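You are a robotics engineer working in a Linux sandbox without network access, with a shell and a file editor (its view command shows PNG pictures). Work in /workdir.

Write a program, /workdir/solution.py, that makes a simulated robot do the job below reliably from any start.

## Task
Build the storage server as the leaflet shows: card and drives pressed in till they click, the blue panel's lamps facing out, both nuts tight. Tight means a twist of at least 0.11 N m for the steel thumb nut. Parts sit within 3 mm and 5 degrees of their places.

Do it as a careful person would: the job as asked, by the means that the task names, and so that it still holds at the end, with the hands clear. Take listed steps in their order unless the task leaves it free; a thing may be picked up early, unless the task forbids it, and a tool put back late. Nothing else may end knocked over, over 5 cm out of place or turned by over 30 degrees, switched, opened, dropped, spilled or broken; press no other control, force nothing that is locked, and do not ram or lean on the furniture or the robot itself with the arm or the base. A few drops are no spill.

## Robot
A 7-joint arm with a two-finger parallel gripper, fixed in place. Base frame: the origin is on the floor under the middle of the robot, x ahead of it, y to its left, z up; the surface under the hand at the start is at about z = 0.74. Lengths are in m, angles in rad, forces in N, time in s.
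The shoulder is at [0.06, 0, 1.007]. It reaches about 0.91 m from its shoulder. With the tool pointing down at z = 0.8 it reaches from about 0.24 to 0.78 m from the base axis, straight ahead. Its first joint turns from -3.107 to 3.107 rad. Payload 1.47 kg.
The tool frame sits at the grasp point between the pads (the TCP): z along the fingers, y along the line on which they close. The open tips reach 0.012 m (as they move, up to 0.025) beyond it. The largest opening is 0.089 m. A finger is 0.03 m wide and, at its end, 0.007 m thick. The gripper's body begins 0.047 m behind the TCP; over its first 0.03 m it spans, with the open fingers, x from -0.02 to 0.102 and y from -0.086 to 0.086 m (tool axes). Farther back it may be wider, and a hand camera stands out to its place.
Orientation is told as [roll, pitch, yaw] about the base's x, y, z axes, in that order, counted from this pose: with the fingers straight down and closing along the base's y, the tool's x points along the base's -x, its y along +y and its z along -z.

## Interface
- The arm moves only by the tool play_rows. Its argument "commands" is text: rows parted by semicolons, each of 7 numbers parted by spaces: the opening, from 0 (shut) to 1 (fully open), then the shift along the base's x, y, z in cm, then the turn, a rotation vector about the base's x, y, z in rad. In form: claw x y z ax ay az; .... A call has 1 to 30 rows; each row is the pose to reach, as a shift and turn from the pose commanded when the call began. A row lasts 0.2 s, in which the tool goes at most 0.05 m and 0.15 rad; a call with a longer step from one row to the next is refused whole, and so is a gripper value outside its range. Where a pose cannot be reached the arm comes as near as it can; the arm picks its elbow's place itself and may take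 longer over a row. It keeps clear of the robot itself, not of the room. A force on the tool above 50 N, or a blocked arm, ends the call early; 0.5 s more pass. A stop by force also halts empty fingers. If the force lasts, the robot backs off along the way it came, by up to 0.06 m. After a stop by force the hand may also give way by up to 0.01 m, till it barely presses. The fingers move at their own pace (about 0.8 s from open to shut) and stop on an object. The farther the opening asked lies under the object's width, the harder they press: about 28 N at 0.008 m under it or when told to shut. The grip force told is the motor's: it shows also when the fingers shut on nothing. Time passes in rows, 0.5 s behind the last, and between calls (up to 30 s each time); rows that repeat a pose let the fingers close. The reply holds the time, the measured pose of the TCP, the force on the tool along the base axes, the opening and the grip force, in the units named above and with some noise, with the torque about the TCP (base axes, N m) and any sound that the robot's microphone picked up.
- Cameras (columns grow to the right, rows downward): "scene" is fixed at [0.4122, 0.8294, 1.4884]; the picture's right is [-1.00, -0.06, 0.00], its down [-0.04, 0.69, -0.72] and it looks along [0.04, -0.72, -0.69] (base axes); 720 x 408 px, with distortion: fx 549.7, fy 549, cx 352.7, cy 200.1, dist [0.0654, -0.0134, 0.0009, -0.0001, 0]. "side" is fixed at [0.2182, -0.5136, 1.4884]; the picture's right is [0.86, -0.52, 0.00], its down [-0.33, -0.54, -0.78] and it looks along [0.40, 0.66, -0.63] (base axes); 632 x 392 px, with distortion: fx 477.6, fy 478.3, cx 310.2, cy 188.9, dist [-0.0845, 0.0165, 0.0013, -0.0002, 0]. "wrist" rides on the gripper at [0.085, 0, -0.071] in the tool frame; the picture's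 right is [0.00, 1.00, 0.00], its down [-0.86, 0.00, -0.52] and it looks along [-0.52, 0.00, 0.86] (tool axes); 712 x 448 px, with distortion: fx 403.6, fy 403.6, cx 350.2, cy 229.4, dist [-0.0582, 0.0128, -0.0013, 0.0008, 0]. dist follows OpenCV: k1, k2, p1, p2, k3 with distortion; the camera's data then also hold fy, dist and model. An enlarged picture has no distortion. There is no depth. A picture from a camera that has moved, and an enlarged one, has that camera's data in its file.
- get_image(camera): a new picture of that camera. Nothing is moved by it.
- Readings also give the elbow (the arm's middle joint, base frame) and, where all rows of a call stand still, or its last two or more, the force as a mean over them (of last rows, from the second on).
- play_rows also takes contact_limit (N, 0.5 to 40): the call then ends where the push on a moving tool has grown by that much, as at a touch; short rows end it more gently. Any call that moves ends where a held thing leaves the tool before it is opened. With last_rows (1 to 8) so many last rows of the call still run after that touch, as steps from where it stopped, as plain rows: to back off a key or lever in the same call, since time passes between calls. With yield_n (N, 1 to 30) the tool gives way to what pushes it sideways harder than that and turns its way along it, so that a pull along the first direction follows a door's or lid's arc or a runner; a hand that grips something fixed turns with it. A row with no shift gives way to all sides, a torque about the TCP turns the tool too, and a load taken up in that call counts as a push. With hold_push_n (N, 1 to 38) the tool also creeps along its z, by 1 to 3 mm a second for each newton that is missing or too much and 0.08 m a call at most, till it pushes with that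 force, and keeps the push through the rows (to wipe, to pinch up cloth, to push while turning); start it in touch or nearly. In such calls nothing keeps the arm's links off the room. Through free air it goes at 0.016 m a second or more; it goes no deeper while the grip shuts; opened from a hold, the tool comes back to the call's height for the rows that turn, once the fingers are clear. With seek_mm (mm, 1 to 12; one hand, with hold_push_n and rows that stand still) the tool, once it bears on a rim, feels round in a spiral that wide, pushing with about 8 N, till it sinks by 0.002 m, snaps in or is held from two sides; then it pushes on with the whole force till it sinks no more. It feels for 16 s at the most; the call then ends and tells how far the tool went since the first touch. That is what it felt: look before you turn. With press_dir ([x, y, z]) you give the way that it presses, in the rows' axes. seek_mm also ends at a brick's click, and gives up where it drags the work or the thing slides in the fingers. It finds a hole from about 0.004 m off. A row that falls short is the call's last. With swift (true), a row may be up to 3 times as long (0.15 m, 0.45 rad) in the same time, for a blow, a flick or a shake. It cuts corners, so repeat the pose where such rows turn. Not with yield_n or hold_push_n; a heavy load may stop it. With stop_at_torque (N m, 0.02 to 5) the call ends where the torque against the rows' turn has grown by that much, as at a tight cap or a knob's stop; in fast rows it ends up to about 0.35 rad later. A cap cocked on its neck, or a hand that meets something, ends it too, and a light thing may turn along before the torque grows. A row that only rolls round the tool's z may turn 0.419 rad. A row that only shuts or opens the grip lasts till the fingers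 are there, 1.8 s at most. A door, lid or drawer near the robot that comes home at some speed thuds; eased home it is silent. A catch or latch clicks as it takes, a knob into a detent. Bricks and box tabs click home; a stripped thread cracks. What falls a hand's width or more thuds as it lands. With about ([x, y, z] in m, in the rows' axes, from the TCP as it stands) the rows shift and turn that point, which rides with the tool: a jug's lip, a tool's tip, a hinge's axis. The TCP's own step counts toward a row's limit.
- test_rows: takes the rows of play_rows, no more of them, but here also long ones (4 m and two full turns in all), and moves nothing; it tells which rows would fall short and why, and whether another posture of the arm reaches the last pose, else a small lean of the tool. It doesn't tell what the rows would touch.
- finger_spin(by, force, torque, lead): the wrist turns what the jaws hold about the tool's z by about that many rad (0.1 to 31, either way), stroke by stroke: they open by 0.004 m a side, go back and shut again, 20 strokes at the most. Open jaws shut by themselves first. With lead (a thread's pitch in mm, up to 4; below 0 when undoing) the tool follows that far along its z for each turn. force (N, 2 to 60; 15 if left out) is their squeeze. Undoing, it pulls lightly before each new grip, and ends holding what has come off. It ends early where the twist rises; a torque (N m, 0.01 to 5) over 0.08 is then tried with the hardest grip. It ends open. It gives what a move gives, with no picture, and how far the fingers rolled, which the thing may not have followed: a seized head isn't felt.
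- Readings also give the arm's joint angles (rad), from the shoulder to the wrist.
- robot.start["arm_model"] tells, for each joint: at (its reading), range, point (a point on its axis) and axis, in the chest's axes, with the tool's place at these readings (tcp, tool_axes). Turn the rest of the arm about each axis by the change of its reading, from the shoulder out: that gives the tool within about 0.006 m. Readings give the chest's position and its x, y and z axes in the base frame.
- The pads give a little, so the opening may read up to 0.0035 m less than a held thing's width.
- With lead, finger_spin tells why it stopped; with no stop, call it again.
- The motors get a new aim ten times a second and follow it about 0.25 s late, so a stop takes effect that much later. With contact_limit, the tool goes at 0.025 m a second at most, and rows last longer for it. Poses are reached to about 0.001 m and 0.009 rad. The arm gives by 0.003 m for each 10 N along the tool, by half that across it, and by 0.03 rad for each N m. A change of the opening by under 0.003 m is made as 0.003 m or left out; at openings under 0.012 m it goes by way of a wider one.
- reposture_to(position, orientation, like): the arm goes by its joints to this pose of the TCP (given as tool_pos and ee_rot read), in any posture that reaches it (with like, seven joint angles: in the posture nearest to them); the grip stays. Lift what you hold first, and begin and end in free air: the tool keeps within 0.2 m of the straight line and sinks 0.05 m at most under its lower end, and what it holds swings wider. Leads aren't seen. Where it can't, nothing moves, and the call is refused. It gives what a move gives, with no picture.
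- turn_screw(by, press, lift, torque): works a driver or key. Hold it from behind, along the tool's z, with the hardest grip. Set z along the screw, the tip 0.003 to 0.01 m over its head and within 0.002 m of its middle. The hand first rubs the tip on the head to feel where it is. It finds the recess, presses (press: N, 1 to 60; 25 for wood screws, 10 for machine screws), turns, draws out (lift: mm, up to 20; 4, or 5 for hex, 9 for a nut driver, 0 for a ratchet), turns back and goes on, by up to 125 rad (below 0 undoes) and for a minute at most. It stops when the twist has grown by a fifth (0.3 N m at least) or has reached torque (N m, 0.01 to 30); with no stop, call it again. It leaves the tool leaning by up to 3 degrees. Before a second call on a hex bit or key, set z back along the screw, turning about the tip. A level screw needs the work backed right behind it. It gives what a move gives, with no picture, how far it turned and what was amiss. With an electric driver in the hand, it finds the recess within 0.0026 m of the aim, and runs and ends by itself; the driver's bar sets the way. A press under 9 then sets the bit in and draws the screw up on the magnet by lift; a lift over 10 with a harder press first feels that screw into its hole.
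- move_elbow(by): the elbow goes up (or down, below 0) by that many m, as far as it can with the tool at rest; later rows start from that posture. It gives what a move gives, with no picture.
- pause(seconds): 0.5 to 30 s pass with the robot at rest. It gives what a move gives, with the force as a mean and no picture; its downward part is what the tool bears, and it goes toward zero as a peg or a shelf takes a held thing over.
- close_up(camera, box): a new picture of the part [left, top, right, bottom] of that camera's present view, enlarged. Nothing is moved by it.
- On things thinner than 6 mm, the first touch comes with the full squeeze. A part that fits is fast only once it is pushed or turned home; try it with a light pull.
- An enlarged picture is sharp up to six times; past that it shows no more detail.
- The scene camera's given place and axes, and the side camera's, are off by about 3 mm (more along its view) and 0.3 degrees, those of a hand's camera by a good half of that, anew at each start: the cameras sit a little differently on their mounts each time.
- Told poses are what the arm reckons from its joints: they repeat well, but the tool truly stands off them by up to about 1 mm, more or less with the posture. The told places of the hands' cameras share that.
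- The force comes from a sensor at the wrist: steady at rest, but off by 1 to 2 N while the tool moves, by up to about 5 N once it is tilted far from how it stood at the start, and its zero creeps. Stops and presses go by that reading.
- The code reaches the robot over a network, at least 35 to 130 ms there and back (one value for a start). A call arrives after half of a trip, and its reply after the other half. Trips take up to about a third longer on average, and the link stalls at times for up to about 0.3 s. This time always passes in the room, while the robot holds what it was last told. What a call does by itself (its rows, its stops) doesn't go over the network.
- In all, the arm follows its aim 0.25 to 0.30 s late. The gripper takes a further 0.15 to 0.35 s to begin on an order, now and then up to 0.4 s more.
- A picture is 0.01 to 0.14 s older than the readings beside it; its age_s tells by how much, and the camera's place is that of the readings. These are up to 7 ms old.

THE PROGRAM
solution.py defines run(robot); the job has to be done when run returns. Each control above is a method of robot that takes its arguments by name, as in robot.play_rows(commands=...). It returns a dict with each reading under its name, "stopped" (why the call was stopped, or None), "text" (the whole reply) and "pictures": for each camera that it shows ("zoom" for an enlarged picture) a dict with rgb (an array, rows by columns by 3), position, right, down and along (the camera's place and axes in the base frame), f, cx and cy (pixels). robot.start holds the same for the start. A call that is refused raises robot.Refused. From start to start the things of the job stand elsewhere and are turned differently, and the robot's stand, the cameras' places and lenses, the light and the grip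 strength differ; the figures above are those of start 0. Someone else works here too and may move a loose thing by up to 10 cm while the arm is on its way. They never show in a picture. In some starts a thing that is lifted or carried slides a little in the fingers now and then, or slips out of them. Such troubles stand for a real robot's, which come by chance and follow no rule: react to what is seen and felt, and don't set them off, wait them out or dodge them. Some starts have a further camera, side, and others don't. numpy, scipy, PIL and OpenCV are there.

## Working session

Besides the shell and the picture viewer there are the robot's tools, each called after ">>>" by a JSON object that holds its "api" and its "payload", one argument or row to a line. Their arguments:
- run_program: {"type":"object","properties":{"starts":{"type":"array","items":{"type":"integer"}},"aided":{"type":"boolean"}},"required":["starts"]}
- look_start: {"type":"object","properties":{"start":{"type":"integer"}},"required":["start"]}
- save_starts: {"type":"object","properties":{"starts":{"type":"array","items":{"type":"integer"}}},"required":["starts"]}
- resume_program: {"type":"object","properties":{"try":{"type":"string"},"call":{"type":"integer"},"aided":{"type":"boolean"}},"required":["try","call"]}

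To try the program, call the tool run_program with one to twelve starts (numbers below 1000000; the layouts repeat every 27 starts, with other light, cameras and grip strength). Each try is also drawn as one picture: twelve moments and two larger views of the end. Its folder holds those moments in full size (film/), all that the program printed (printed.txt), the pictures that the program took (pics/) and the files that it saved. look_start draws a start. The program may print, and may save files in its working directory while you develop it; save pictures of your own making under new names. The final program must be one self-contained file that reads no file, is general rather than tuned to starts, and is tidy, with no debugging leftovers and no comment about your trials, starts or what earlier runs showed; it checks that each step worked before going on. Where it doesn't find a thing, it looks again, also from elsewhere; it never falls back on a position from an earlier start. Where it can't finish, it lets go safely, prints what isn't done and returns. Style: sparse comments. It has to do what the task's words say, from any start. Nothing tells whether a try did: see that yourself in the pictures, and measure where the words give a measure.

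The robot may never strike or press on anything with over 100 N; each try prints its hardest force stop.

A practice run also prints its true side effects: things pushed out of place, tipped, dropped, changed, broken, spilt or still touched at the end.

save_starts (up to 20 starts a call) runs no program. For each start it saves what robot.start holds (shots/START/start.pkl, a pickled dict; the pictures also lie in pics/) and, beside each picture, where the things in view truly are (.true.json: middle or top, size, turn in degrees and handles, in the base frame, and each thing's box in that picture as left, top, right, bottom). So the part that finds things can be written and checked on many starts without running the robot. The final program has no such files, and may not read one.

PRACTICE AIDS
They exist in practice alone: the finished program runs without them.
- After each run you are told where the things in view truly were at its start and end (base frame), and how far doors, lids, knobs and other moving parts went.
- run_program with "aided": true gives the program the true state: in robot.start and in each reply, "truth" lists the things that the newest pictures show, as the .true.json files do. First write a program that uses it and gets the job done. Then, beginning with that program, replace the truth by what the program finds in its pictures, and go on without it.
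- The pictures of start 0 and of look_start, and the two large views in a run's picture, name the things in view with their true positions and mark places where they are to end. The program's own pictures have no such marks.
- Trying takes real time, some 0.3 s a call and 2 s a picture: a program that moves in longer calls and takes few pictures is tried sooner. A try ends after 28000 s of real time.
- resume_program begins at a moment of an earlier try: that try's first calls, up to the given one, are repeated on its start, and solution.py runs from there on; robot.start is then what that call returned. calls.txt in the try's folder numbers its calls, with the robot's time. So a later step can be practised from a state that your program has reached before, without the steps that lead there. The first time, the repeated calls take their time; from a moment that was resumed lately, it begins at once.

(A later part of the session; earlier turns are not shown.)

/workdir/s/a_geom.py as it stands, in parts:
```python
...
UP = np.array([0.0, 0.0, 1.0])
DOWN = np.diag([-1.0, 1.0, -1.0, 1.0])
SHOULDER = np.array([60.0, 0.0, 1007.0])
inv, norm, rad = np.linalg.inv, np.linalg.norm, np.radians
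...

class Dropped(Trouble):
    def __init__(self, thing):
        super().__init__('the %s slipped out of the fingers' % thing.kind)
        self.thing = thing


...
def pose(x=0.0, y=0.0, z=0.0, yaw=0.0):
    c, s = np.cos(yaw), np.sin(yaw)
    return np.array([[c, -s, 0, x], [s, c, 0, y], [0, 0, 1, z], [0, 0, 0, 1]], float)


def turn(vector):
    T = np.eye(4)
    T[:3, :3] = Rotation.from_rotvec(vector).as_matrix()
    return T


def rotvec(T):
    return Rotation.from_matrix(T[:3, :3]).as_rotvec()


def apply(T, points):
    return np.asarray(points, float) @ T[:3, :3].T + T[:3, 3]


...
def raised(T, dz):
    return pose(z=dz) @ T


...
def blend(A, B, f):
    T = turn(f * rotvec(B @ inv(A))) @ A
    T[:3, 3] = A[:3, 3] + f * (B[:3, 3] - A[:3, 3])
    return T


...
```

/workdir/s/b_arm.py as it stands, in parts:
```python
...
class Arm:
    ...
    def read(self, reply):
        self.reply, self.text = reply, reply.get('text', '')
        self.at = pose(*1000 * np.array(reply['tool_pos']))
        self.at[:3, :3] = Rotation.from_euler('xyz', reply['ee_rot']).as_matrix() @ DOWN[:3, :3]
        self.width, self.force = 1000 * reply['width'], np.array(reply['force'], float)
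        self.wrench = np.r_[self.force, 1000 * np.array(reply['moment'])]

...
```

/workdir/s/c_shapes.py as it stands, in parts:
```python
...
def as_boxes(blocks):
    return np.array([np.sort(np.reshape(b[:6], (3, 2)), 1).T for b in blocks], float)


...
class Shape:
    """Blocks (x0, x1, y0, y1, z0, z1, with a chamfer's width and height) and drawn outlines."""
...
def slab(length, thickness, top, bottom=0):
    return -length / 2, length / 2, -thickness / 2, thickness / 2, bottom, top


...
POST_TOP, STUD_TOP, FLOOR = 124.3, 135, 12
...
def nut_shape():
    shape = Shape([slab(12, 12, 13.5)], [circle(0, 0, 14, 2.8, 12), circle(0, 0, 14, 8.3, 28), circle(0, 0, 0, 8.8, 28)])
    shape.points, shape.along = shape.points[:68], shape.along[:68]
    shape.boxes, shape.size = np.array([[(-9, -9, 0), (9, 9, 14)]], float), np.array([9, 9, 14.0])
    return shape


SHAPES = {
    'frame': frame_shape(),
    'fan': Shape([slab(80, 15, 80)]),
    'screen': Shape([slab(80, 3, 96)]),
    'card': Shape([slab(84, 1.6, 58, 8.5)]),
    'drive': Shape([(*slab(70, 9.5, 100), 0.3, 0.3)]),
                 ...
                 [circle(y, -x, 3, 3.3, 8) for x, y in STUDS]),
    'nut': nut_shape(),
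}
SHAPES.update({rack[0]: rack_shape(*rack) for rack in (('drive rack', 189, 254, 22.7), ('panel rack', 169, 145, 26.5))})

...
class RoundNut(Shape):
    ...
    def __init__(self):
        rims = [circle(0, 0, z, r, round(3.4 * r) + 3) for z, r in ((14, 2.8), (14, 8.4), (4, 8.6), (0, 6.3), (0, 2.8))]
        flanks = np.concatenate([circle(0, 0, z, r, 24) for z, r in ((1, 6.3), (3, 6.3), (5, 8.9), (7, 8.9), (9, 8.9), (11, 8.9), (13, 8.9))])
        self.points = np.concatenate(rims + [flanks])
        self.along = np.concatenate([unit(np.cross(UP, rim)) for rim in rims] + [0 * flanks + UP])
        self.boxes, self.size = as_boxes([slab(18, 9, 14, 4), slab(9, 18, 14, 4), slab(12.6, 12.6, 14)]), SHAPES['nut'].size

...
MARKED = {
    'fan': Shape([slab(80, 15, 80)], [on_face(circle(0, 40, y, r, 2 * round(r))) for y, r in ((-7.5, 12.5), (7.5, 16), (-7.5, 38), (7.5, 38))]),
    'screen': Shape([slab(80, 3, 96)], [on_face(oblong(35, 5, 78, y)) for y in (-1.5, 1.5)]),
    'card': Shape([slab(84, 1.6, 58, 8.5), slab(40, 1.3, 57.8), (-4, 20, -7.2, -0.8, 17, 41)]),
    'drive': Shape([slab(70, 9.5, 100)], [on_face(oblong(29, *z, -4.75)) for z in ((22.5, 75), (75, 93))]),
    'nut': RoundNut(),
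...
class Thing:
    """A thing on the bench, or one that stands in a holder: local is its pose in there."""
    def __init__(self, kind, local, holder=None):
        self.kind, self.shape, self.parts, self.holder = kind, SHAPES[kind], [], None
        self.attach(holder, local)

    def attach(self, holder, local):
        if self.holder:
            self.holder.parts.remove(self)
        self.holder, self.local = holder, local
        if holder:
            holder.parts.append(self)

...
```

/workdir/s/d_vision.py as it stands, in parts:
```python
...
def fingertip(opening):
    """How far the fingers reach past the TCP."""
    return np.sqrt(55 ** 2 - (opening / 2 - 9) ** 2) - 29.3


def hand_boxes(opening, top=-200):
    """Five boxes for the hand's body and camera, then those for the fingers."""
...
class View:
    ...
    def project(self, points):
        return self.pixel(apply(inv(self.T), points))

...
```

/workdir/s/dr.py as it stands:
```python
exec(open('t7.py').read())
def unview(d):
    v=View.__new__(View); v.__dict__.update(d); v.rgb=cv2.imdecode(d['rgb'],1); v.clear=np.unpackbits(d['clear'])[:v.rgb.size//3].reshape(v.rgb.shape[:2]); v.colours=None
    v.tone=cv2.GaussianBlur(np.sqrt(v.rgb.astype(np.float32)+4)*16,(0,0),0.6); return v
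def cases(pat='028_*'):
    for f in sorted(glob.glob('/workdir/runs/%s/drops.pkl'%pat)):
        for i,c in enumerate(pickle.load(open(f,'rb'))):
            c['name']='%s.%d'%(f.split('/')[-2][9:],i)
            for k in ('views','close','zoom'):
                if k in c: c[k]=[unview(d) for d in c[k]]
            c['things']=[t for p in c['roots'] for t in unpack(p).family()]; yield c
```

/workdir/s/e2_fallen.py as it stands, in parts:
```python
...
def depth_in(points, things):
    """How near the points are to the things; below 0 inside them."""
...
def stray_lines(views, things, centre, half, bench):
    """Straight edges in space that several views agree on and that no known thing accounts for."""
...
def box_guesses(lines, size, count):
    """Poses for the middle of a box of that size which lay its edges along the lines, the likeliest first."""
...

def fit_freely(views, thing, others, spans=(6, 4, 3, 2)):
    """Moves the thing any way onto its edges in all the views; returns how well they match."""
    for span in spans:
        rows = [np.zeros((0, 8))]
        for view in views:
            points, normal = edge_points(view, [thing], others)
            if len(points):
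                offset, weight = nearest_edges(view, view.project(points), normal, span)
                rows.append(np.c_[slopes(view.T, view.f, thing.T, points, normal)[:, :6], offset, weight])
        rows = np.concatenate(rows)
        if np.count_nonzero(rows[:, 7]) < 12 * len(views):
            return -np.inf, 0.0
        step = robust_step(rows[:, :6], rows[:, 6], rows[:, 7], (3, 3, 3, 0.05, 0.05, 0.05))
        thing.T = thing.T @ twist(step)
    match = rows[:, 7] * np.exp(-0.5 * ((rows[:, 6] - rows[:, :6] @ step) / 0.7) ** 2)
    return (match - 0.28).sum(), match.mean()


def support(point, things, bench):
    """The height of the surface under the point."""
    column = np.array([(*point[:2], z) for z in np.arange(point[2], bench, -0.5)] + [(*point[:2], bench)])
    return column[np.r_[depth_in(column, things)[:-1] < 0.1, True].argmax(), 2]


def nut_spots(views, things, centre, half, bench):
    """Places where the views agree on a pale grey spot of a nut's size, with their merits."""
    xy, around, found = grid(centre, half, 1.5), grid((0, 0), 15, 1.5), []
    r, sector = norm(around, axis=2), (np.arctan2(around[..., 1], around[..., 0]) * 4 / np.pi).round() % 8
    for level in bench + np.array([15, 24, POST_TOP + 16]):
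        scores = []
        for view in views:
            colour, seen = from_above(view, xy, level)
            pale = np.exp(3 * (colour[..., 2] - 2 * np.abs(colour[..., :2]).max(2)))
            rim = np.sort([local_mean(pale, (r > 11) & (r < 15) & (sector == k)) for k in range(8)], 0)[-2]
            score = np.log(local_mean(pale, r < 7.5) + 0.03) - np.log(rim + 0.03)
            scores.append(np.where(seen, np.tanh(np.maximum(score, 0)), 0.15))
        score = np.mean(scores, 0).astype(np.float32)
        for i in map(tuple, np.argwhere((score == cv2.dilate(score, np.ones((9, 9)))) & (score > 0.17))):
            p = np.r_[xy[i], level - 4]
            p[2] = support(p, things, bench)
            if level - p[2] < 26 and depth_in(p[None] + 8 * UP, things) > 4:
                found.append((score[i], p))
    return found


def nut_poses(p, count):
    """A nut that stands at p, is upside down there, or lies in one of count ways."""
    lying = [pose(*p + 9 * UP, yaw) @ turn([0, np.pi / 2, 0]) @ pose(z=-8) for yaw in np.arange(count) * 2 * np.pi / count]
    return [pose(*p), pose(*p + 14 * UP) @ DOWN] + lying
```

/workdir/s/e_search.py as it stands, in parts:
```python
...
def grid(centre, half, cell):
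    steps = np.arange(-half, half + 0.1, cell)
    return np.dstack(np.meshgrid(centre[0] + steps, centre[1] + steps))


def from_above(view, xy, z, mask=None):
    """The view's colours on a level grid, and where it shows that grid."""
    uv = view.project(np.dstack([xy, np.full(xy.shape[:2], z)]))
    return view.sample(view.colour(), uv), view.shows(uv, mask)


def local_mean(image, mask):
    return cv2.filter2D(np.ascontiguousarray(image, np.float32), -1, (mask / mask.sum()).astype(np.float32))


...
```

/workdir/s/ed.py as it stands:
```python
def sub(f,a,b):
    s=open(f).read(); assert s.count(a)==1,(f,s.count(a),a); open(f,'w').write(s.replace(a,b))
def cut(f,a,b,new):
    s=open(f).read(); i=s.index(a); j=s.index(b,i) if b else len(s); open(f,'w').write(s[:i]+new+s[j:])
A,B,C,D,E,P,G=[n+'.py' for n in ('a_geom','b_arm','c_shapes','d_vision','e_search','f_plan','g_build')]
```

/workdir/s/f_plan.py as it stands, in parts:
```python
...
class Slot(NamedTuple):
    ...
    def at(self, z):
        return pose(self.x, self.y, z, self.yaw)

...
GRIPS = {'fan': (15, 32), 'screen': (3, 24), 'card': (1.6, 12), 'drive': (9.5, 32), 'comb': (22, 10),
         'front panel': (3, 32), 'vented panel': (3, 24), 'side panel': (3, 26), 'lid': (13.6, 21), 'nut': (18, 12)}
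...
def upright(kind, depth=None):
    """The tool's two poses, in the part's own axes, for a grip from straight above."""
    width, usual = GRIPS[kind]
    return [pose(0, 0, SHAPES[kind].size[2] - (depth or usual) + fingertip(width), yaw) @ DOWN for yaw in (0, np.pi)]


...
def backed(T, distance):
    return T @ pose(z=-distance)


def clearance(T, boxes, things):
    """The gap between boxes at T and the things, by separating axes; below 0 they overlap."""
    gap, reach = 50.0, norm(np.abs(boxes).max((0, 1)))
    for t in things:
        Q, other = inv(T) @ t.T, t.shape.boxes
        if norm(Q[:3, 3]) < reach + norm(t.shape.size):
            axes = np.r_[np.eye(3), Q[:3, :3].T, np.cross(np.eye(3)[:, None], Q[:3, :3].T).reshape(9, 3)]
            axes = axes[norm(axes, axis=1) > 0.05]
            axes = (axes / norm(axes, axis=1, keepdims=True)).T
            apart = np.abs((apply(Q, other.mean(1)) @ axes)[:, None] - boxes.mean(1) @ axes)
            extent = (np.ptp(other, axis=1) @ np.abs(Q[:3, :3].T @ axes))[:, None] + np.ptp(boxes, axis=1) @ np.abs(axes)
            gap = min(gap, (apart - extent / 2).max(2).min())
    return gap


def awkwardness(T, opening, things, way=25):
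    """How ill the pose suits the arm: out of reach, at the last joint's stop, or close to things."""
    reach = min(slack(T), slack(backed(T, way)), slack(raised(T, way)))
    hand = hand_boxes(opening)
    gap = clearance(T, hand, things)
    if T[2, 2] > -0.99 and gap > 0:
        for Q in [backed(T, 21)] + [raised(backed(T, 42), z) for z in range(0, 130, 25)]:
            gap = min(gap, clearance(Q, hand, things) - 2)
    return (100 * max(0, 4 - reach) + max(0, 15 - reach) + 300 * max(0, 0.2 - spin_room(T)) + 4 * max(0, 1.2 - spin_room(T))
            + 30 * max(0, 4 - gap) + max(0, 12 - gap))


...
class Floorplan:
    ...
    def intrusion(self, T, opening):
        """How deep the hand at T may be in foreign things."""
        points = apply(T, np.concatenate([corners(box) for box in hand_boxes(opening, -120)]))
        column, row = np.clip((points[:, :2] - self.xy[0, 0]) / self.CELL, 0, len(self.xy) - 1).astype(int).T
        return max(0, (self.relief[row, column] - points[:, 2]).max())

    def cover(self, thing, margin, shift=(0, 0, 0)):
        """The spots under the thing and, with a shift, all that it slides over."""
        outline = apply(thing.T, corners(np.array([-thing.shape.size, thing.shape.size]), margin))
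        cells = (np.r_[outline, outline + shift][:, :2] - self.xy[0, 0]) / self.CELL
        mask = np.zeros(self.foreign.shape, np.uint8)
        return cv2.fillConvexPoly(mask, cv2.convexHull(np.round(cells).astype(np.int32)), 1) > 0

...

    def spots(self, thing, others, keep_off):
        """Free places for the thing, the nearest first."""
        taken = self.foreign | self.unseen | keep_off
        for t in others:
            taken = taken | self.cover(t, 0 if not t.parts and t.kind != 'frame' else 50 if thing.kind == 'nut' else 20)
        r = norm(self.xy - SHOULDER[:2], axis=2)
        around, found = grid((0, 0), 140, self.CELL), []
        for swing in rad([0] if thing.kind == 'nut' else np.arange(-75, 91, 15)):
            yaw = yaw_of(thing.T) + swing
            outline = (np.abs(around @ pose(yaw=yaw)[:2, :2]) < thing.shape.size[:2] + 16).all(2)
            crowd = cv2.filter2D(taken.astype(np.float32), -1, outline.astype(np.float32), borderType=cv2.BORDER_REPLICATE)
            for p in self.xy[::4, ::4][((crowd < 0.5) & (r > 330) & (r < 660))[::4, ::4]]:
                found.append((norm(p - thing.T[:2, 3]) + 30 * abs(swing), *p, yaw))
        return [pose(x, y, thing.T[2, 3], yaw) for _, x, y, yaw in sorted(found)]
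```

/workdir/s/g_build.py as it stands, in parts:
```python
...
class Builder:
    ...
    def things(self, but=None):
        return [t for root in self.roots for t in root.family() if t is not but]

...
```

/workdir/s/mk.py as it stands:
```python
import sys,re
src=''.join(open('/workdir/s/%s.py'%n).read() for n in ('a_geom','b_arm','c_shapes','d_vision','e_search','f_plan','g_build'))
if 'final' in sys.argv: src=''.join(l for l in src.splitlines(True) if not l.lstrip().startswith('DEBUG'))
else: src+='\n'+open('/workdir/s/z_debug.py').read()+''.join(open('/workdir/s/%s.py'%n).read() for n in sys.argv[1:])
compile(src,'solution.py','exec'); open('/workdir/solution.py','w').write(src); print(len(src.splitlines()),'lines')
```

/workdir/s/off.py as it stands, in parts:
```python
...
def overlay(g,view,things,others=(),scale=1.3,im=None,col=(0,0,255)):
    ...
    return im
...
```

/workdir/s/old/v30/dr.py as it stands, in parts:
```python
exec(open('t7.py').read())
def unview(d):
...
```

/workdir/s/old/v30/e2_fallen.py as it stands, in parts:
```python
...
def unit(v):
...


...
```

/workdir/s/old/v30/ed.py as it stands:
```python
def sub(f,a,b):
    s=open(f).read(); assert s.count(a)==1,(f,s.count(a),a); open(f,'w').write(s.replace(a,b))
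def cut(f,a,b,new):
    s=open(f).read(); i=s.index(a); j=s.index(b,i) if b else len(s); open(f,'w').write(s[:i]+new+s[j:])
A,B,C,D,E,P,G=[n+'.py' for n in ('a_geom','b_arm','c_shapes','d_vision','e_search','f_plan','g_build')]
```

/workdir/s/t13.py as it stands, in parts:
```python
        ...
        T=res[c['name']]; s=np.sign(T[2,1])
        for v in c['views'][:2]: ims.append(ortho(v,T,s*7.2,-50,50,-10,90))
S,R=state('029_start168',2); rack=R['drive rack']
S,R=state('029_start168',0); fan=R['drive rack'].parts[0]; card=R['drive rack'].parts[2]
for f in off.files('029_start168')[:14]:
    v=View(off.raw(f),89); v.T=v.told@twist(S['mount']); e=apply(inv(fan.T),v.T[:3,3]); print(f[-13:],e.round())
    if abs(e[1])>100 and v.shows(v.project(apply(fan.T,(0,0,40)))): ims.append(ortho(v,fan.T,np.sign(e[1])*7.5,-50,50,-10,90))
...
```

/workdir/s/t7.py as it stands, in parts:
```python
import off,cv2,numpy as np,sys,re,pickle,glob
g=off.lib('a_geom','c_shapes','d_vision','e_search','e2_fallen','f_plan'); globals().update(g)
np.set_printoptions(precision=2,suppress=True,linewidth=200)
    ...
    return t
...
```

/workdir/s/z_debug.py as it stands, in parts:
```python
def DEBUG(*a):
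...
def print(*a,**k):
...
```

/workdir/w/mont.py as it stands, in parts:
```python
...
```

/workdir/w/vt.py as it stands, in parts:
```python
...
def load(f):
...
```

```bash
cd /workdir/s; python3 - <<'EOF'
exec(open('ed.py').read())
sub(A,'''class Dropped(Trouble):
    def __init__(self, thing):
        super().__init__('the %s slipped out of the fingers' % thing.kind)
        self.thing = thing
''','''class Astray(Trouble):
    """A part is not where it should be, and may lie any way up."""

    def __init__(self, thing, reason):
        super().__init__('the %s %s' % (thing.kind, reason))
        self.thing = thing
''')
sub(C,'''as_boxes([slab(18, 9, 14, 4), slab(9, 18, 14, 4), slab(12.6, 12.6, 14)])''','''as_boxes([slab(12.6, 12.6, 14)])''')
sub(C,'''    'nut': nut_shape(),
}''','''    'nut': nut_shape(),
    'bench': Shape([slab(3000, 3000, 0, -100)], step=3000),
}''')
sub(C,'''        self.kind, self.shape, self.parts, self.holder = kind, SHAPES[kind], [], None
        self.attach(holder, local)
''','''        self.kind, self.parts, self.holder, self.fallen = kind, [], None, False
        self.attach(holder, local)

    @property
    def shape(self):
        return MARKED[self.kind] if self.fallen and self.kind in MARKED else SHAPES[self.kind]

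    @property
    def middle(self):
        return apply(self.T, (0, 0, self.shape.size[2] / 2))
''')
cut('e2_fallen.py','def nut_spots(',None,'''def nut_spots(views, things, centre, half, bench):
    """Places where the views agree on a pale grey spot of a nut's size, the likeliest first."""
    xy, around, peaks = grid(centre, half, 1.5), grid((0, 0), 15, 1.5), []
    r, sector = norm(around, axis=2), (np.arctan2(around[..., 1], around[..., 0]) * 4 / np.pi).round() % 8
    for level in bench + np.array([15, 24, POST_TOP + 16]):
        scores = []
        for view in views:
            colour, seen = from_above(view, xy, level)
            pale = np.exp(3 * (colour[..., 2] - 2 * np.abs(colour[..., :2]).max(2)))
            rim = np.sort([local_mean(pale, (r > 11) & (r < 15) & (sector == k)) for k in range(8)], 0)[-2]
            score = np.log(local_mean(pale, r < 7.5) + 0.03) - np.log(rim + 0.03)
            scores.append(np.where(seen, np.tanh(np.maximum(score, 0)), 0.15))
        score = np.mean(scores, 0).astype(np.float32)
        peaks += [(score[i, j], *xy[i, j], level) for i, j in np.argwhere((score == cv2.dilate(score, np.ones((9, 9)))) & (score > 0.17))]
    spots = []
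    for _, x, y, level in sorted(peaks, reverse=True):
        p = foot(np.array([x, y, level - 4]), things, bench)
        if level - p[2] < 26 and depth_in(p[None] + 8 * UP, things) > 4 and all(norm(p - q) > 10 for q in spots):
            spots.append(p)
    return spots


def nut_poses(p):
    """A nut that stands at p, is upside down there, or lies on its side."""
    lying = [pose(*p + 9 * UP, yaw) @ turn([0, np.pi / 2, 0]) @ pose(z=-8) for yaw in rad(np.arange(0, 360, 36))]
    return [pose(*p), pose(*p + 14 * UP) @ DOWN] + lying


def bulk(kind):
    """The one box that is most like the part."""
    boxes = SHAPES[kind].boxes
    return np.array([boxes.min((0, 1)), boxes.max((0, 1))]) if kind == 'comb' else boxes[0]


def ways_round(kind, T):
    """The poses in which the part takes up the same room as at T."""
    box = bulk(kind)
    turns = [turn(v) for v in Rotation.create_group('O').as_rotvec()]
    return [T @ pose(*box.mean(0)) @ Q @ pose(*-box.mean(0)) for Q in turns
            if np.allclose(np.abs(Q[:3, :3]) @ (box[1] - box[0]), box[1] - box[0], atol=2.5)]


def ranked(views, thing, others, guesses, spans):
    """The guesses, fitted to the views, with their matches; the best first, and of equals the one turned least."""
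    trial, found = Thing(thing.kind, thing.T), []
    trial.fallen = True
    for trial.T in guesses:
        near = [t for t in others if norm(t.T[:2, 3] - trial.T[:2, 3]) < 250]
        evidence, match = fit_freely(views, trial, near, spans)
        found.append((evidence - 3 * norm(rotvec(inv(thing.T) @ trial.T)) * (thing.kind != 'nut'), match, trial.T))
    return [entry[1:] for entry in sorted(found, key=lambda entry: -entry[0])]


def fallen_poses(views, thing, others, centre, bench):
    """How the thing may lie near the centre, with the matches, the likeliest first."""
    if thing.kind == 'nut':
        spots = nut_spots(views, others, centre, 280, bench)[:10]
        found = [ranked(views, thing, others, nut_poses(p), (3, 2, 2))[0] for p in spots]
        return sorted(found, key=lambda entry: -entry[0])
    box, lines = bulk(thing.kind), stray_lines(views, others, centre, 260, bench)
    guesses = [T @ pose(*-box.mean(0)) for T in box_guesses(lines, box[1] - box[0], 16)] if len(lines) else []
    guesses = [T for T in guesses if clearance(T, box[None], others + [Thing('bench', pose(z=bench))]) > -6]
    best = ranked(views, thing, others, guesses + [thing.T], (6, 4, 3, 2))[:4]
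    return ranked(views, thing, others, [Q for _, T in best for Q in ways_round(thing.kind, T)], (3, 2, 2))
''')
cut('e2_fallen.py','def support(','def nut_spots(','''def foot(point, things, bench):
    """The place on the surface under the point."""
    column = np.array([(*point[:2], z) for z in np.r_[np.arange(point[2], bench, -0.5), bench]])
    return column[np.r_[depth_in(column, things)[:-1] < 0.1, True].argmax()]


''')
sub('e2_fallen.py','''def fit_freely(views, thing, others, spans=(6, 4, 3, 2)):
    """Moves the thing any way onto its edges in all the views; returns how well they match."""''','''def fit_freely(views, thing, others, spans):
    """Moves the thing any way onto its edges in all the views; returns the evidence for it, and how well they match."""''')

cut(P,'def clearance(','def awkwardness(','''def separations(T, boxes, things):
    """For each thing nearby: the axes that may part its boxes from those at T, with their distances and extents."""
    reach = norm(np.abs(boxes).max((0, 1)))
    for t in things:
        Q, other = inv(T) @ t.T, t.shape.boxes
        if norm(Q[:3, 3]) < reach + norm(t.shape.size):
            axes = np.r_[np.eye(3), Q[:3, :3].T, np.cross(np.eye(3)[:, None], Q[:3, :3].T).reshape(9, 3)]
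            axes = unit(axes[norm(axes, axis=1) > 0.05]).T
            apart = (apply(Q, other.mean(1)) @ axes)[:, None] - boxes.mean(1) @ axes
            extent = (np.ptp(other, axis=1) @ np.abs(Q[:3, :3].T @ axes))[:, None] + np.ptp(boxes, axis=1) @ np.abs(axes)
            yield axes, apart, extent / 2


def clearance(T, boxes, things):
    """The gap between boxes at T and the things; below 0 they overlap."""
    return min([50.0] + [(np.abs(apart) - extent).max(2).min() for _, apart, extent in separations(T, boxes, things)])


def leeway(T, boxes, things):
    """How far boxes that come along the z of T can go past it without touching the things."""
    room = 50.0
    for axes, apart, extent in separations(T, boxes, things):
        ends = np.array([apart - extent - 0.6, apart + extent + 0.6]) / np.where(np.abs(axes[2]) < 1e-6, 1e-6, axes[2])
        enter, leave = ends.min(0).max(2), ends.max(0).min(2)
        room = enter[enter < leave].min(initial=room)
    return room


''')
sub(P,'''    def spots(self''','''    def roomiest(self, things):
        """The spot, well within reach, that is farthest from everything."""
        taken = self.foreign | self.unseen
        for t in things:
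            taken = taken | self.cover(t, 0)
        room = self.CELL * cv2.distanceTransform(np.pad(~taken, 1).astype(np.uint8), cv2.DIST_L2, 5)[1:-1, 1:-1]
        merit = np.minimum(room, 140) - np.maximum(np.abs(norm(self.xy - SHOULDER[:2], axis=2) - 500) - 80, 0)
        DEBUG('roomiest', room.flat[merit.argmax()].round())
        return self.xy.reshape(-1, 2)[merit.argmax()]

    def spots(self''')
open('f2_regrasp.py','w').write('''

# ---------------------------------------------------------------- planning how to right a fallen part

class Plan(NamedTuple):
    """A grip of that width on a fallen part, and the pose in which to set it down; with none, it is fit to go in."""
    cost: float
    grip: np.ndarray
    width: float
    goal: np.ndarray = None


PAD = np.dstack([grid((0, -15), 14.5, 1.0), np.zeros((30, 30))]).reshape(-1, 3)[:, [0, 2, 1]]
STEEPEST = -np.cos(rad(65))


def opening_for(width):
    return float(np.clip(width + 8, 12.5, 89))


def is_thin(kind):
    return SHAPES[kind].size[1] < 2


def handles(thing):
    """Blocks by which to hold the thing: each as the pose of its middle, with y between the fingers, and its half sizes."""
    if thing.kind == 'nut':
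        level = np.arctan2(thing.T[2, 1], thing.T[2, 0])
        return ([(pose(z=9, yaw=level + yaw), np.array([3, 9, 5])) for yaw in rad(np.arange(0, 180, 22.5))]
                + [(pose(z=7, yaw=level) @ turn([np.pi / 2, 0, 0]), np.array([4.4, 7, 4.4]))])
    boxes = [bulk('comb')] if thing.kind == 'comb' else thing.shape.boxes
    found = [(pose(*box.mean(0)) @ Q, np.abs(np.ptp(box, axis=0) @ Q[:3, :3]) / 2)
             for box in boxes for Q in (pose(), pose(yaw=np.pi / 2), turn([np.pi / 2, 0, 0]))]
    return [(H, half) for H, half in found if half[1] < 42.5]


def rests(thing, handle):
    """The ways in which the thing can stand on the origin with the fingers level, and how far each is from upright."""
    for up in (handle[:3, 0], handle[:3, 2], -handle[:3, 0], -handle[:3, 2]):
        if abs(up[1]) > 0.9 if is_thin(thing.kind) else up[2] > 0.9 or thing.kind != 'lid':
            T = pose()
            T[:3, :3] = np.cross(handle[:3, 1], up), handle[:3, 1], up
            points = apply(T, thing.shape.points)
            yield 1 - up[2] + 0.5 * abs(up[1]) * (thing.kind != 'nut'), pose(*-points.mean(0)[:2], -points[:, 2].min()) @ T


def holds(thing, things):
    """Grips on the thing as it lies that let it be set down again, with what speaks against them, the best first."""
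    found, ground = [], [Thing('bench', pose())]
    for handle, half in handles(thing):
        width, ways = 2 * half[1], list(rests(thing, handle))
        hand = np.r_[hand_boxes(opening_for(width) + 2), hand_boxes(width + 1.4)]
        offsets = [x for x in (0, -4, 4, -8, 8, -12, 12, -24, 24, -36, 36) if abs(x) < half[[0, 2]].max() + 10]
        for angle, spin in itertools.product(rad(np.arange(0, 360, 10)), (0, np.pi)):
            tips = turn([0, angle, 0]) @ pose(yaw=spin) @ DOWN
            T, best = thing.T @ handle @ tips, {}
            if T[2, 2] > STEEPEST or abs(T[2, 1]) > 0.7:
                continue
            for x in offsets:
                grip = handle @ tips @ pose(x, 0, -fingertip(width))
                deepest = min(14, leeway(thing.T @ grip, hand, things + [thing]))
                for k, (rank, rest) in enumerate(ways):
                    down = (rest @ grip)[2, 2]
                    if down > STEEPEST:
                        continue
                    clear = leeway(rest @ grip, hand, ground)
                    # a small thing may have to be let go a little above the bench
                    for depth in {min(deepest, clear - fall / down) for fall in (0, 3, 6, 9)}:
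                        pad = apply(tips, PAD + (x, 0, depth))
                        pad = pad[(np.abs(pad) < half).all(1)]
                        if len(pad) > 15:
                            fall = max(0, (clear - depth) * down)
                            lever = norm(apply(thing.T @ handle, pad.mean(0)) - thing.middle)
                            cost = 40 * rank + 1.5 * fall + 150 / len(pad) ** 0.5 + 0.3 * lever + 6 * (2 + T[2, 2] + down)
                            if k not in best or cost < best[k].cost:
                                best[k] = Plan(cost, backed(grip, -depth), width, raised(rest, fall))
            found += best.values()
    return sorted(found, key=lambda plan: plan.cost)


def shelves(thing, rest, racks):
    """Poses for a thin part that lies across two racked ones, with its top end standing out over theirs."""
    flat = pose()
    flat[:3, :3] = UP, np.cross(rest[2, :3], UP), rest[2, :3]
    overhang = GRIPS[thing.kind][1] + 2 - thing.shape.size[2]
    for rack in racks:
        for a, b in zip(rack.parts, rack.parts[1:]):
            if np.allclose(a.shape.size, b.shape.size):
                length, _, top = a.shape.size
                for yaw in (0, np.pi):
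                    yield (blend(a.T, b.T, 0.5) @ pose(yaw=yaw) @ pose(length + overhang, 0, top + SHAPES[thing.kind].size[1])
                           @ flat @ pose(-5 * (thing.kind == 'card')))


def difficulty(T, width, things, floorplan):
    """The awkwardness of a pose in which the fingertips may all but touch what a part lies on."""
    opening = opening_for(width)
    return max(awkwardness(T, opening, []), awkwardness(backed(T, 10), opening, things)) + floorplan.intrusion(T, opening)


def proper_grips(kind, T, things, floorplan):
    """The grips for putting the part in that are open while it lies at T."""
    width, usual = GRIPS[kind]
    for depth in [usual] + [depth for depth in (20, 12, 8) if depth < usual]:
        for grip in upright(kind, depth):
            if (T @ grip)[2, 2] < 0.25 and clearance(T @ grip, hand_boxes(opening_for(width)), things) > 1:
                yield Plan(difficulty(T @ grip, width, things, floorplan) + usual - depth, grip, width)


def turnovers(thing, things, floorplan, bench):
    """Ways to take a fallen part and set it down nearer to upright, or where it is easier to get at."""
    spot = floorplan.roomiest([t for t in things if not t.holder and t.kind != 'bench'])
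    racks, best = [t for t in things if 'rack' in t.kind], np.inf
    for plan in holds(thing, things):
        cost = plan.cost + difficulty(thing.T @ plan.grip, plan.width, things, floorplan)
        if cost > best + 45:
            continue
        if is_thin(thing.kind):
            goals = [(min([p.cost for p in proper_grips(thing.kind, T, things, floorplan)] + [999]), T) for T in shelves(thing, plan.goal, racks)]
        else:
            goals = [(0, pose(*spot, bench, yaw) @ plan.goal) for yaw in rad(np.arange(0, 360, 30))]
        for later, T in goals:
            total = cost + later + difficulty(T @ plan.grip, plan.width, things, floorplan)
            best = min(best, total)
            yield plan._replace(cost=total, goal=T)
''')
sub('mk.py',"'e_search','f_plan',","'e_search','e2_fallen','f_plan','f2_regrasp',")
sub('t7.py',"'f_plan')","'f_plan','f2_regrasp')")
EOF
cat > t16.py <<'EOF'
exec(open('dr.py').read())
import time
g['DEBUG']=lambda *a:None
res={}
for n,c in enumerate(list(cases())+list(cases('037_*'))):
    if n%2!=int(sys.argv[1]) or (c['kind']=='nut' and c['tilt']==0 and c['at'][2]<750): continue
    t0=time.time(); t=Thing(c['kind'],c['T']); t.fallen=True
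    F=fallen_poses(c['views'],t,c['things'],c['T'][:3,3],c['bench'])
    if not F: print(c['name'],c['kind'],'none'); continue
    t.T=F[0][1]; res[n]=(c['name'],c['kind'],t.T,c['roots'],c['bench'],F[0][0])
    tr=[1000*np.array(x['centre']) for x in c['truth'] if c['kind'] in x['name'] and 'comb' not in x['name'].replace(c['kind'],'')] if 'truth' in c else [c['at']]
    print(n,c['name'],c['kind'],[round(float(f[0]),2) for f in F[:4]],'err %.1f'%min([norm(t.middle-x) for x in tr]+[999]),'up',t.T[2,:3],c.get('tilt',''),'%.0fs'%(time.time()-t0),flush=True)
pickle.dump(res,open('res%s.pkl'%sys.argv[1],'wb'))
EOF
(timeout 570 python3 t16.py 0 > o1.txt 2>&1 & timeout 570 python3 t16.py 1 > o2.txt 2>&1; wait); cat o1.txt o2.txt | sort -n | cut -c1-150
```

```text
1 13.1 card [0.54, 0.53, 0.53, 0.53] err 3.9 up [ 0.12 -0.99 -0.01]  6s
3 13.3 drive [0.64, 0.64, 0.64, 0.64] err 2.2 up [0.13 0.99 0.06]  11s
5 13.5 front panel [0.64, 0.64, 0.64, 0.64] err 0.8 up [ 0.11  0.99 -0.02]  8s
7 13.7 side panel [0.58, 0.58, 0.58, 0.58] err 169.4 up [-0.13  0.99  0.01]  13s
9 18.0 screen [0.24, 0.24, 0.24, 0.24] err 316.9 up [-0.01  1.   -0.01]  4s
11 18.2 drive [0.61, 0.61, 0.46, 0.46] err 0.9 up [ 0.48 -0.84  0.25]  7s
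13 18.4 front panel [0.48, 0.48, 0.49, 0.48] err 0.5 up [-0.77  0.4   0.5 ]  10s
15 18.6 side panel [0.63, 0.63, 0.63, 0.63] err 0.9 up [0. 0. 1.]  9s
17 4.0 screen [0.8, 0.8, 0.8, 0.8] err 0.5 up [-0.11  0.99 -0.08]  8s
19 4.2 drive [0.64, 0.64, 0.64, 0.64] err 2.2 up [0.1  0.99 0.04]  8s
21 4.4 comb [0.63, 0.63, 0.63, 0.63] err 1.6 up [0.1  0.06 0.99]  11s
23 4.6 lid [0.55, 0.55, 0.55, 0.55] err 2.1 up [ 0.85 -0.07  0.52]  11s
25 6.1 card [0.58, 0.58, 0.56, 0.56] err 3.7 up [-0.17 -0.99 -0.  ]  8s
27 6.3 drive [0.68, 0.56, 0.51, 0.49] err 1.5 up [ 0.08 -0.39  0.92]  11s
29 6.5 front panel [0.65, 0.65, 0.65, 0.65] err 1.6 up [-0.01 -1.    0.01]  14s
31 6.7 side panel [0.56, 0.56, 0.56, 0.56] err 109.1 up [ 0.02 -1.    0.05]  14s
33 0.0 nut [0.61, 0.31, 0.3, 0.28] err 2.0 up [-0.03 -0.03  1.  ] 0 21s
35 0.2 comb [0.32, 0.32, 0.31, 0.31] err 3.9 up [ 0.    0.09 -1.  ] 90 12s
37 1.1 nut [0.64, 0.63, 0.33, 0.33] err 2.7 up [-0.03 -0.    1.  ] 0 22s
41 16.2 comb [0.53, 0.53, 0.53, 0.53] err 4.3 up [-0.   -0.02 -1.  ] 180 3s
43 19.1 nut [0.57, 0.38, 0.32, 0.3] err 126.1 up [-0.  0.  1.] 90 18s
45 22.0 nut [0.59, 0.43, 0.34, 0.32] err 1.3 up [ 0.   -0.01  1.  ] 0 24s
47 22.2 comb [0.32, 0.32, 0.32, 0.32] err 4.5 up [0.   0.03 1.  ] 90 10s
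49 5.1 nut [0.59, 0.42, 0.32, 0.3] err 1.8 up [-0.01 -0.03  1.  ] 0 24s
51 8.0 nut [0.48, 0.36, 0.32, 0.29] err 1.3 up [ 0.03 -0.03 -1.  ] 180 20s
53 8.2 comb [0.5, 0.5, 0.49, 0.49] err 4.6 up [ 0.02  0.01 -1.  ] 180 6s
```

```bash
cd /workdir/s; cat o1.txt | tail -3; sed -i 's/atol=2.5)/atol=7.5)/; s/for Q in ways_round(thing.kind, T)\], (3, 2, 2))/for Q in ways_round(thing.kind, T)], (5, 3, 2))/' e2_fallen.py
sed -i "s/enumerate(list(cases())+list(cases('037_\*')))/enumerate(itertools.chain(cases(),cases('037_*')))/" t16.py
python3 - <<'EOF'
s=open('t16.py').read()
s=s.replace("pickle.dump","""    ims=[]
    for v in c['views'][:2]:
        im=off.overlay(g,v,[t],c['things'],2); u,w=(v.project(t.middle)*2).astype(int); im=cv2.copyMakeBorder(im,400,400,400,400,0); u=np.clip(u,-200,1600); w=np.clip(w,-200,1000); ims.append(im[w+260:w+540,u+260:u+540])
    im=np.hstack(ims); cv2.putText(im,'%d %s'%(n,c['kind']),(2,16),0,.6,(0,255,255),2); cv2.imwrite('/workdir/w/f_%02d.png'%n,im)
pickle.dump""")
open('t16.py','w').write(s)
EOF
(timeout 570 python3 t16.py 0 > o1.txt 2>&1 & timeout 570 python3 t16.py 1 > o2.txt 2>&1; wait); (cat o1.txt; grep comb o2.txt) | sort -n | cut -c1-150
```

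```text
0 13.0 fan [0.5, 0.5, 0.5, 0.5] err 1.3 up [-0.21 -0.    0.98]  12s
2 13.2 drive [0.6, 0.6, 0.6, 0.6] err 2.1 up [0.14 0.99 0.05]  12s
4 13.4 comb [0.52, 0.51, 0.51, 0.52] err 1.4 up [ 0.   -0.05  1.  ]  15s
6 13.6 vented panel [0.62, 0.62, 0.62, 0.62] err 221.6 up [ 0.11  0.99 -0.03]  12s
8 13.8 lid [0.51, 0.51, 0.51, 0.51] err 1.6 up [0.06 0.   1.  ]  14s
10 18.1 card [0.57, 0.57, 0.57, 0.57] err 2.8 up [ 0.18  0.98 -0.02]  8s
12 18.3 drive [0.6, 0.58, 0.56, 0.48] err 0.8 up [ 0.47 -0.85  0.24]  7s
14 18.5 vented panel [0.73, 0.73, 0.73, 0.73] err 0.4 up [ 0.29 -0.96  0.05]  11s
16 18.7 lid [0.56, 0.56, 0.56, 0.56] err 1.1 up [0. 0. 1.]  4s
18 4.1 card [0.59, 0.59, 0.59, 0.59] err 2.8 up [ 0.    1.   -0.01]  7s
20 4.3 drive [0.68, 0.68, 0.48, 0.48] err 1.6 up [0.11 0.99 0.05]  7s
21 4.4 comb [0.63, 0.62, 0.63, 0.62] err 1.6 up [0.1  0.06 0.99]  9s
22 4.5 front panel [0.58, 0.58, 0.58, 0.58] err 1.0 up [-0.   -0.27  0.96]  7s
24 6.0 screen [0.62, 0.62, 0.62, 0.62] err 1.0 up [-0.    0.12  0.99]  9s
26 6.2 drive [0.65, 0.65, 0.65, 0.53] err 1.6 up [-0.02 -1.   -0.05]  11s
28 6.4 comb [0.52, 0.52, 0.52, 0.51] err 0.7 up [-0.04  0.04  1.  ]  15s
30 6.6 vented panel [0.79, 0.79, 0.79, 0.79] err 1.5 up [ 0.   -0.96  0.28]  15s
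32 6.8 lid [0.53, 0.53, 0.53, 0.53] err 1.9 up [-0.01  0.    1.  ]  18s
35 0.2 comb [0.32, 0.32, 0.31, 0.31] err 3.9 up [ 0.    0.09 -1.  ] 90 15s
38 1.2 comb [0.55, 0.55, 0.55, 0.55] err 5.0 up [ 0.01 -0.03 -1.  ] 180 12s
41 16.2 comb [0.52, 0.52, 0.52, 0.52] err 4.1 up [ 0.01 -0.02 -1.  ] 180 3s
44 19.2 comb [0.53, 0.53, 0.53, 0.53] err 0.8 up [-0.22  0.11  0.97] 14 14s
47 22.2 comb [0.33, 0.33, 0.36, 0.32] err 3.6 up [ 0.01 -0.98 -0.22] 90 11s
48 5.0 nut [0.42, 0.42, 0.3, 0.29] err 1.2 up [-1.   -0.    0.03] 90 19s
50 5.2 comb [0.51, 0.51, 0.51, 0.51] err 2.0 up [-0.    0.06  1.  ] 0 9s
52 8.1 nut [0.52, 0.46, 0.36, 0.35] err 0.6 up [ 0.06  0.01 -1.  ] 180 17s
53 8.2 comb [0.5, 0.5, 0.49, 0.49] err 4.5 up [ 0.02  0.02 -1.  ] 180 11s
56 9.2 comb [0.45, 0.45, 0.44, 0.44] err 6.6 up [ 0.06  0.06 -1.  ] 174 13s
```

```bash
cd /workdir; python3 w/mont.py w/a.png 3 0.9 w/f_35.png w/f_47.png w/f_38.png w/f_56.png w/f_41.png w/f_09.png w/f_01.png w/f_10.png w/f_18.png w/f_25.png w/f_48.png w/f_43.png
```

```text
(no output)
```

View /workdir/w/a.png

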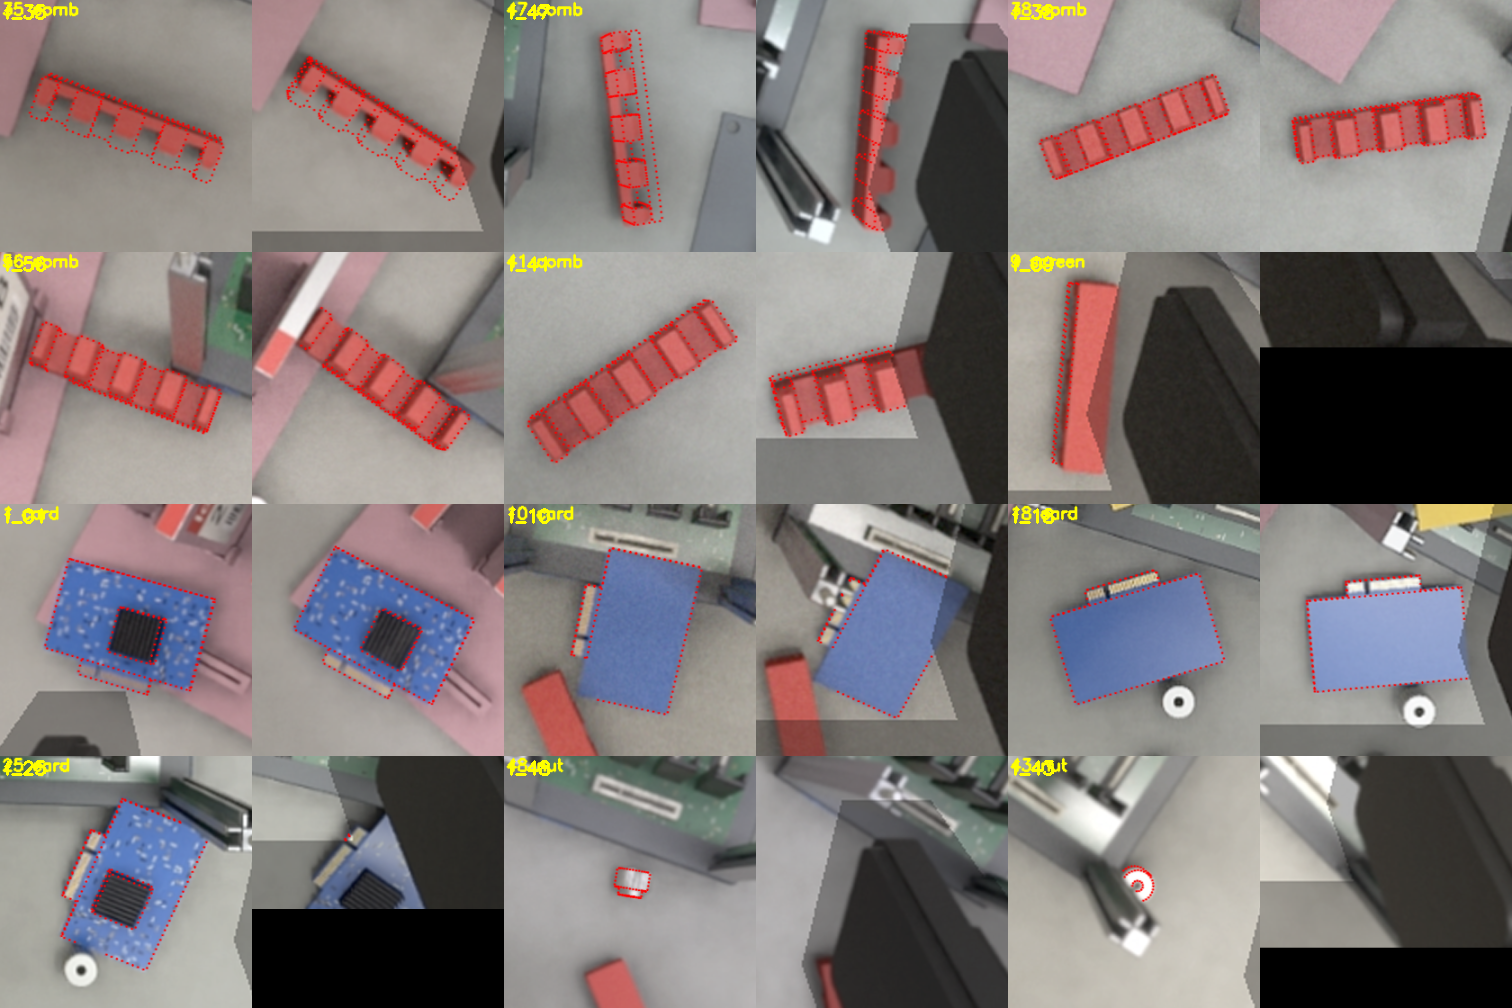

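```bash
cd /workdir/s; python3 - <<'EOF'
exec(open('ed.py').read())
cut('e2_fallen.py','def ways_round(','def ranked(','''def ways_round(kind, T):
    """The poses in which the part takes up about the same room as at T."""
    box = bulk(kind)
    for Q in map(turn, Rotation.create_group('O').as_rotvec()):
        spare = (np.abs(Q[:3, :3]) @ (box[1] - box[0]) - box[1] + box[0]).round(1) / 2
        if np.abs(spare).max() < 4:
            yield from (T @ pose(*box.mean(0) + shift) @ Q @ pose(*-box.mean(0)) for shift in set(itertools.product(*zip(spare, -spare))))


''')
s=open('t16.py').read().replace("or (c['kind']=='nut' and c['tilt']==0 and c['at'][2]<750)","or (sys.argv[2:] and c['kind'] not in sys.argv[2:])").replace("pickle.dump(res,open('res%s.pkl'%sys.argv[1],'wb'))","pickle.dump({**pickle.load(open('res%s.pkl'%sys.argv[1],'rb')),**res},open('res%s.pkl_'%sys.argv[1],'wb'))")
open('t16.py','w').write(s)
EOF
(timeout 570 python3 t16.py 0 comb > o1.txt 2>&1 & timeout 570 python3 t16.py 1 comb > o2.txt 2>&1; wait); mv res0.pkl_ res0.pkl; mv res1.pkl_ res1.pkl; cat o1.txt o2.txt | sort -n | cut -c1-150
```

```text
4 13.4 comb [0.52, 0.51, 0.51, 0.52] err 1.4 up [ 0.   -0.05  1.  ]  23s
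21 4.4 comb [0.63, 0.62, 0.63, 0.62] err 1.6 up [0.1  0.06 0.99]  24s
28 6.4 comb [0.52, 0.52, 0.52, 0.51] err 0.7 up [-0.04  0.04  1.  ]  26s
35 0.2 comb [0.44, 0.44, 0.44, 0.44] err 1.5 up [0.   1.   0.01] 90 25s
38 1.2 comb [0.55, 0.55, 0.55, 0.55] err 5.0 up [ 0.01 -0.03 -1.  ] 180 22s
41 16.2 comb [0.52, 0.52, 0.52, 0.52] err 4.1 up [ 0.01 -0.02 -1.  ] 180 8s
44 19.2 comb [0.53, 0.53, 0.53, 0.53] err 0.8 up [-0.22  0.11  0.97] 14 26s
47 22.2 comb [0.46, 0.46, 0.46, 0.46] err 1.3 up [-0.    1.   -0.02] 90 22s
50 5.2 comb [0.51, 0.51, 0.51, 0.51] err 2.0 up [-0.    0.06  1.  ] 0 16s
53 8.2 comb [0.5, 0.5, 0.49, 0.49] err 4.5 up [ 0.02  0.02 -1.  ] 180 23s
56 9.2 comb [0.45, 0.45, 0.44, 0.44] err 6.6 up [ 0.06  0.06 -1.  ] 174 22s
```

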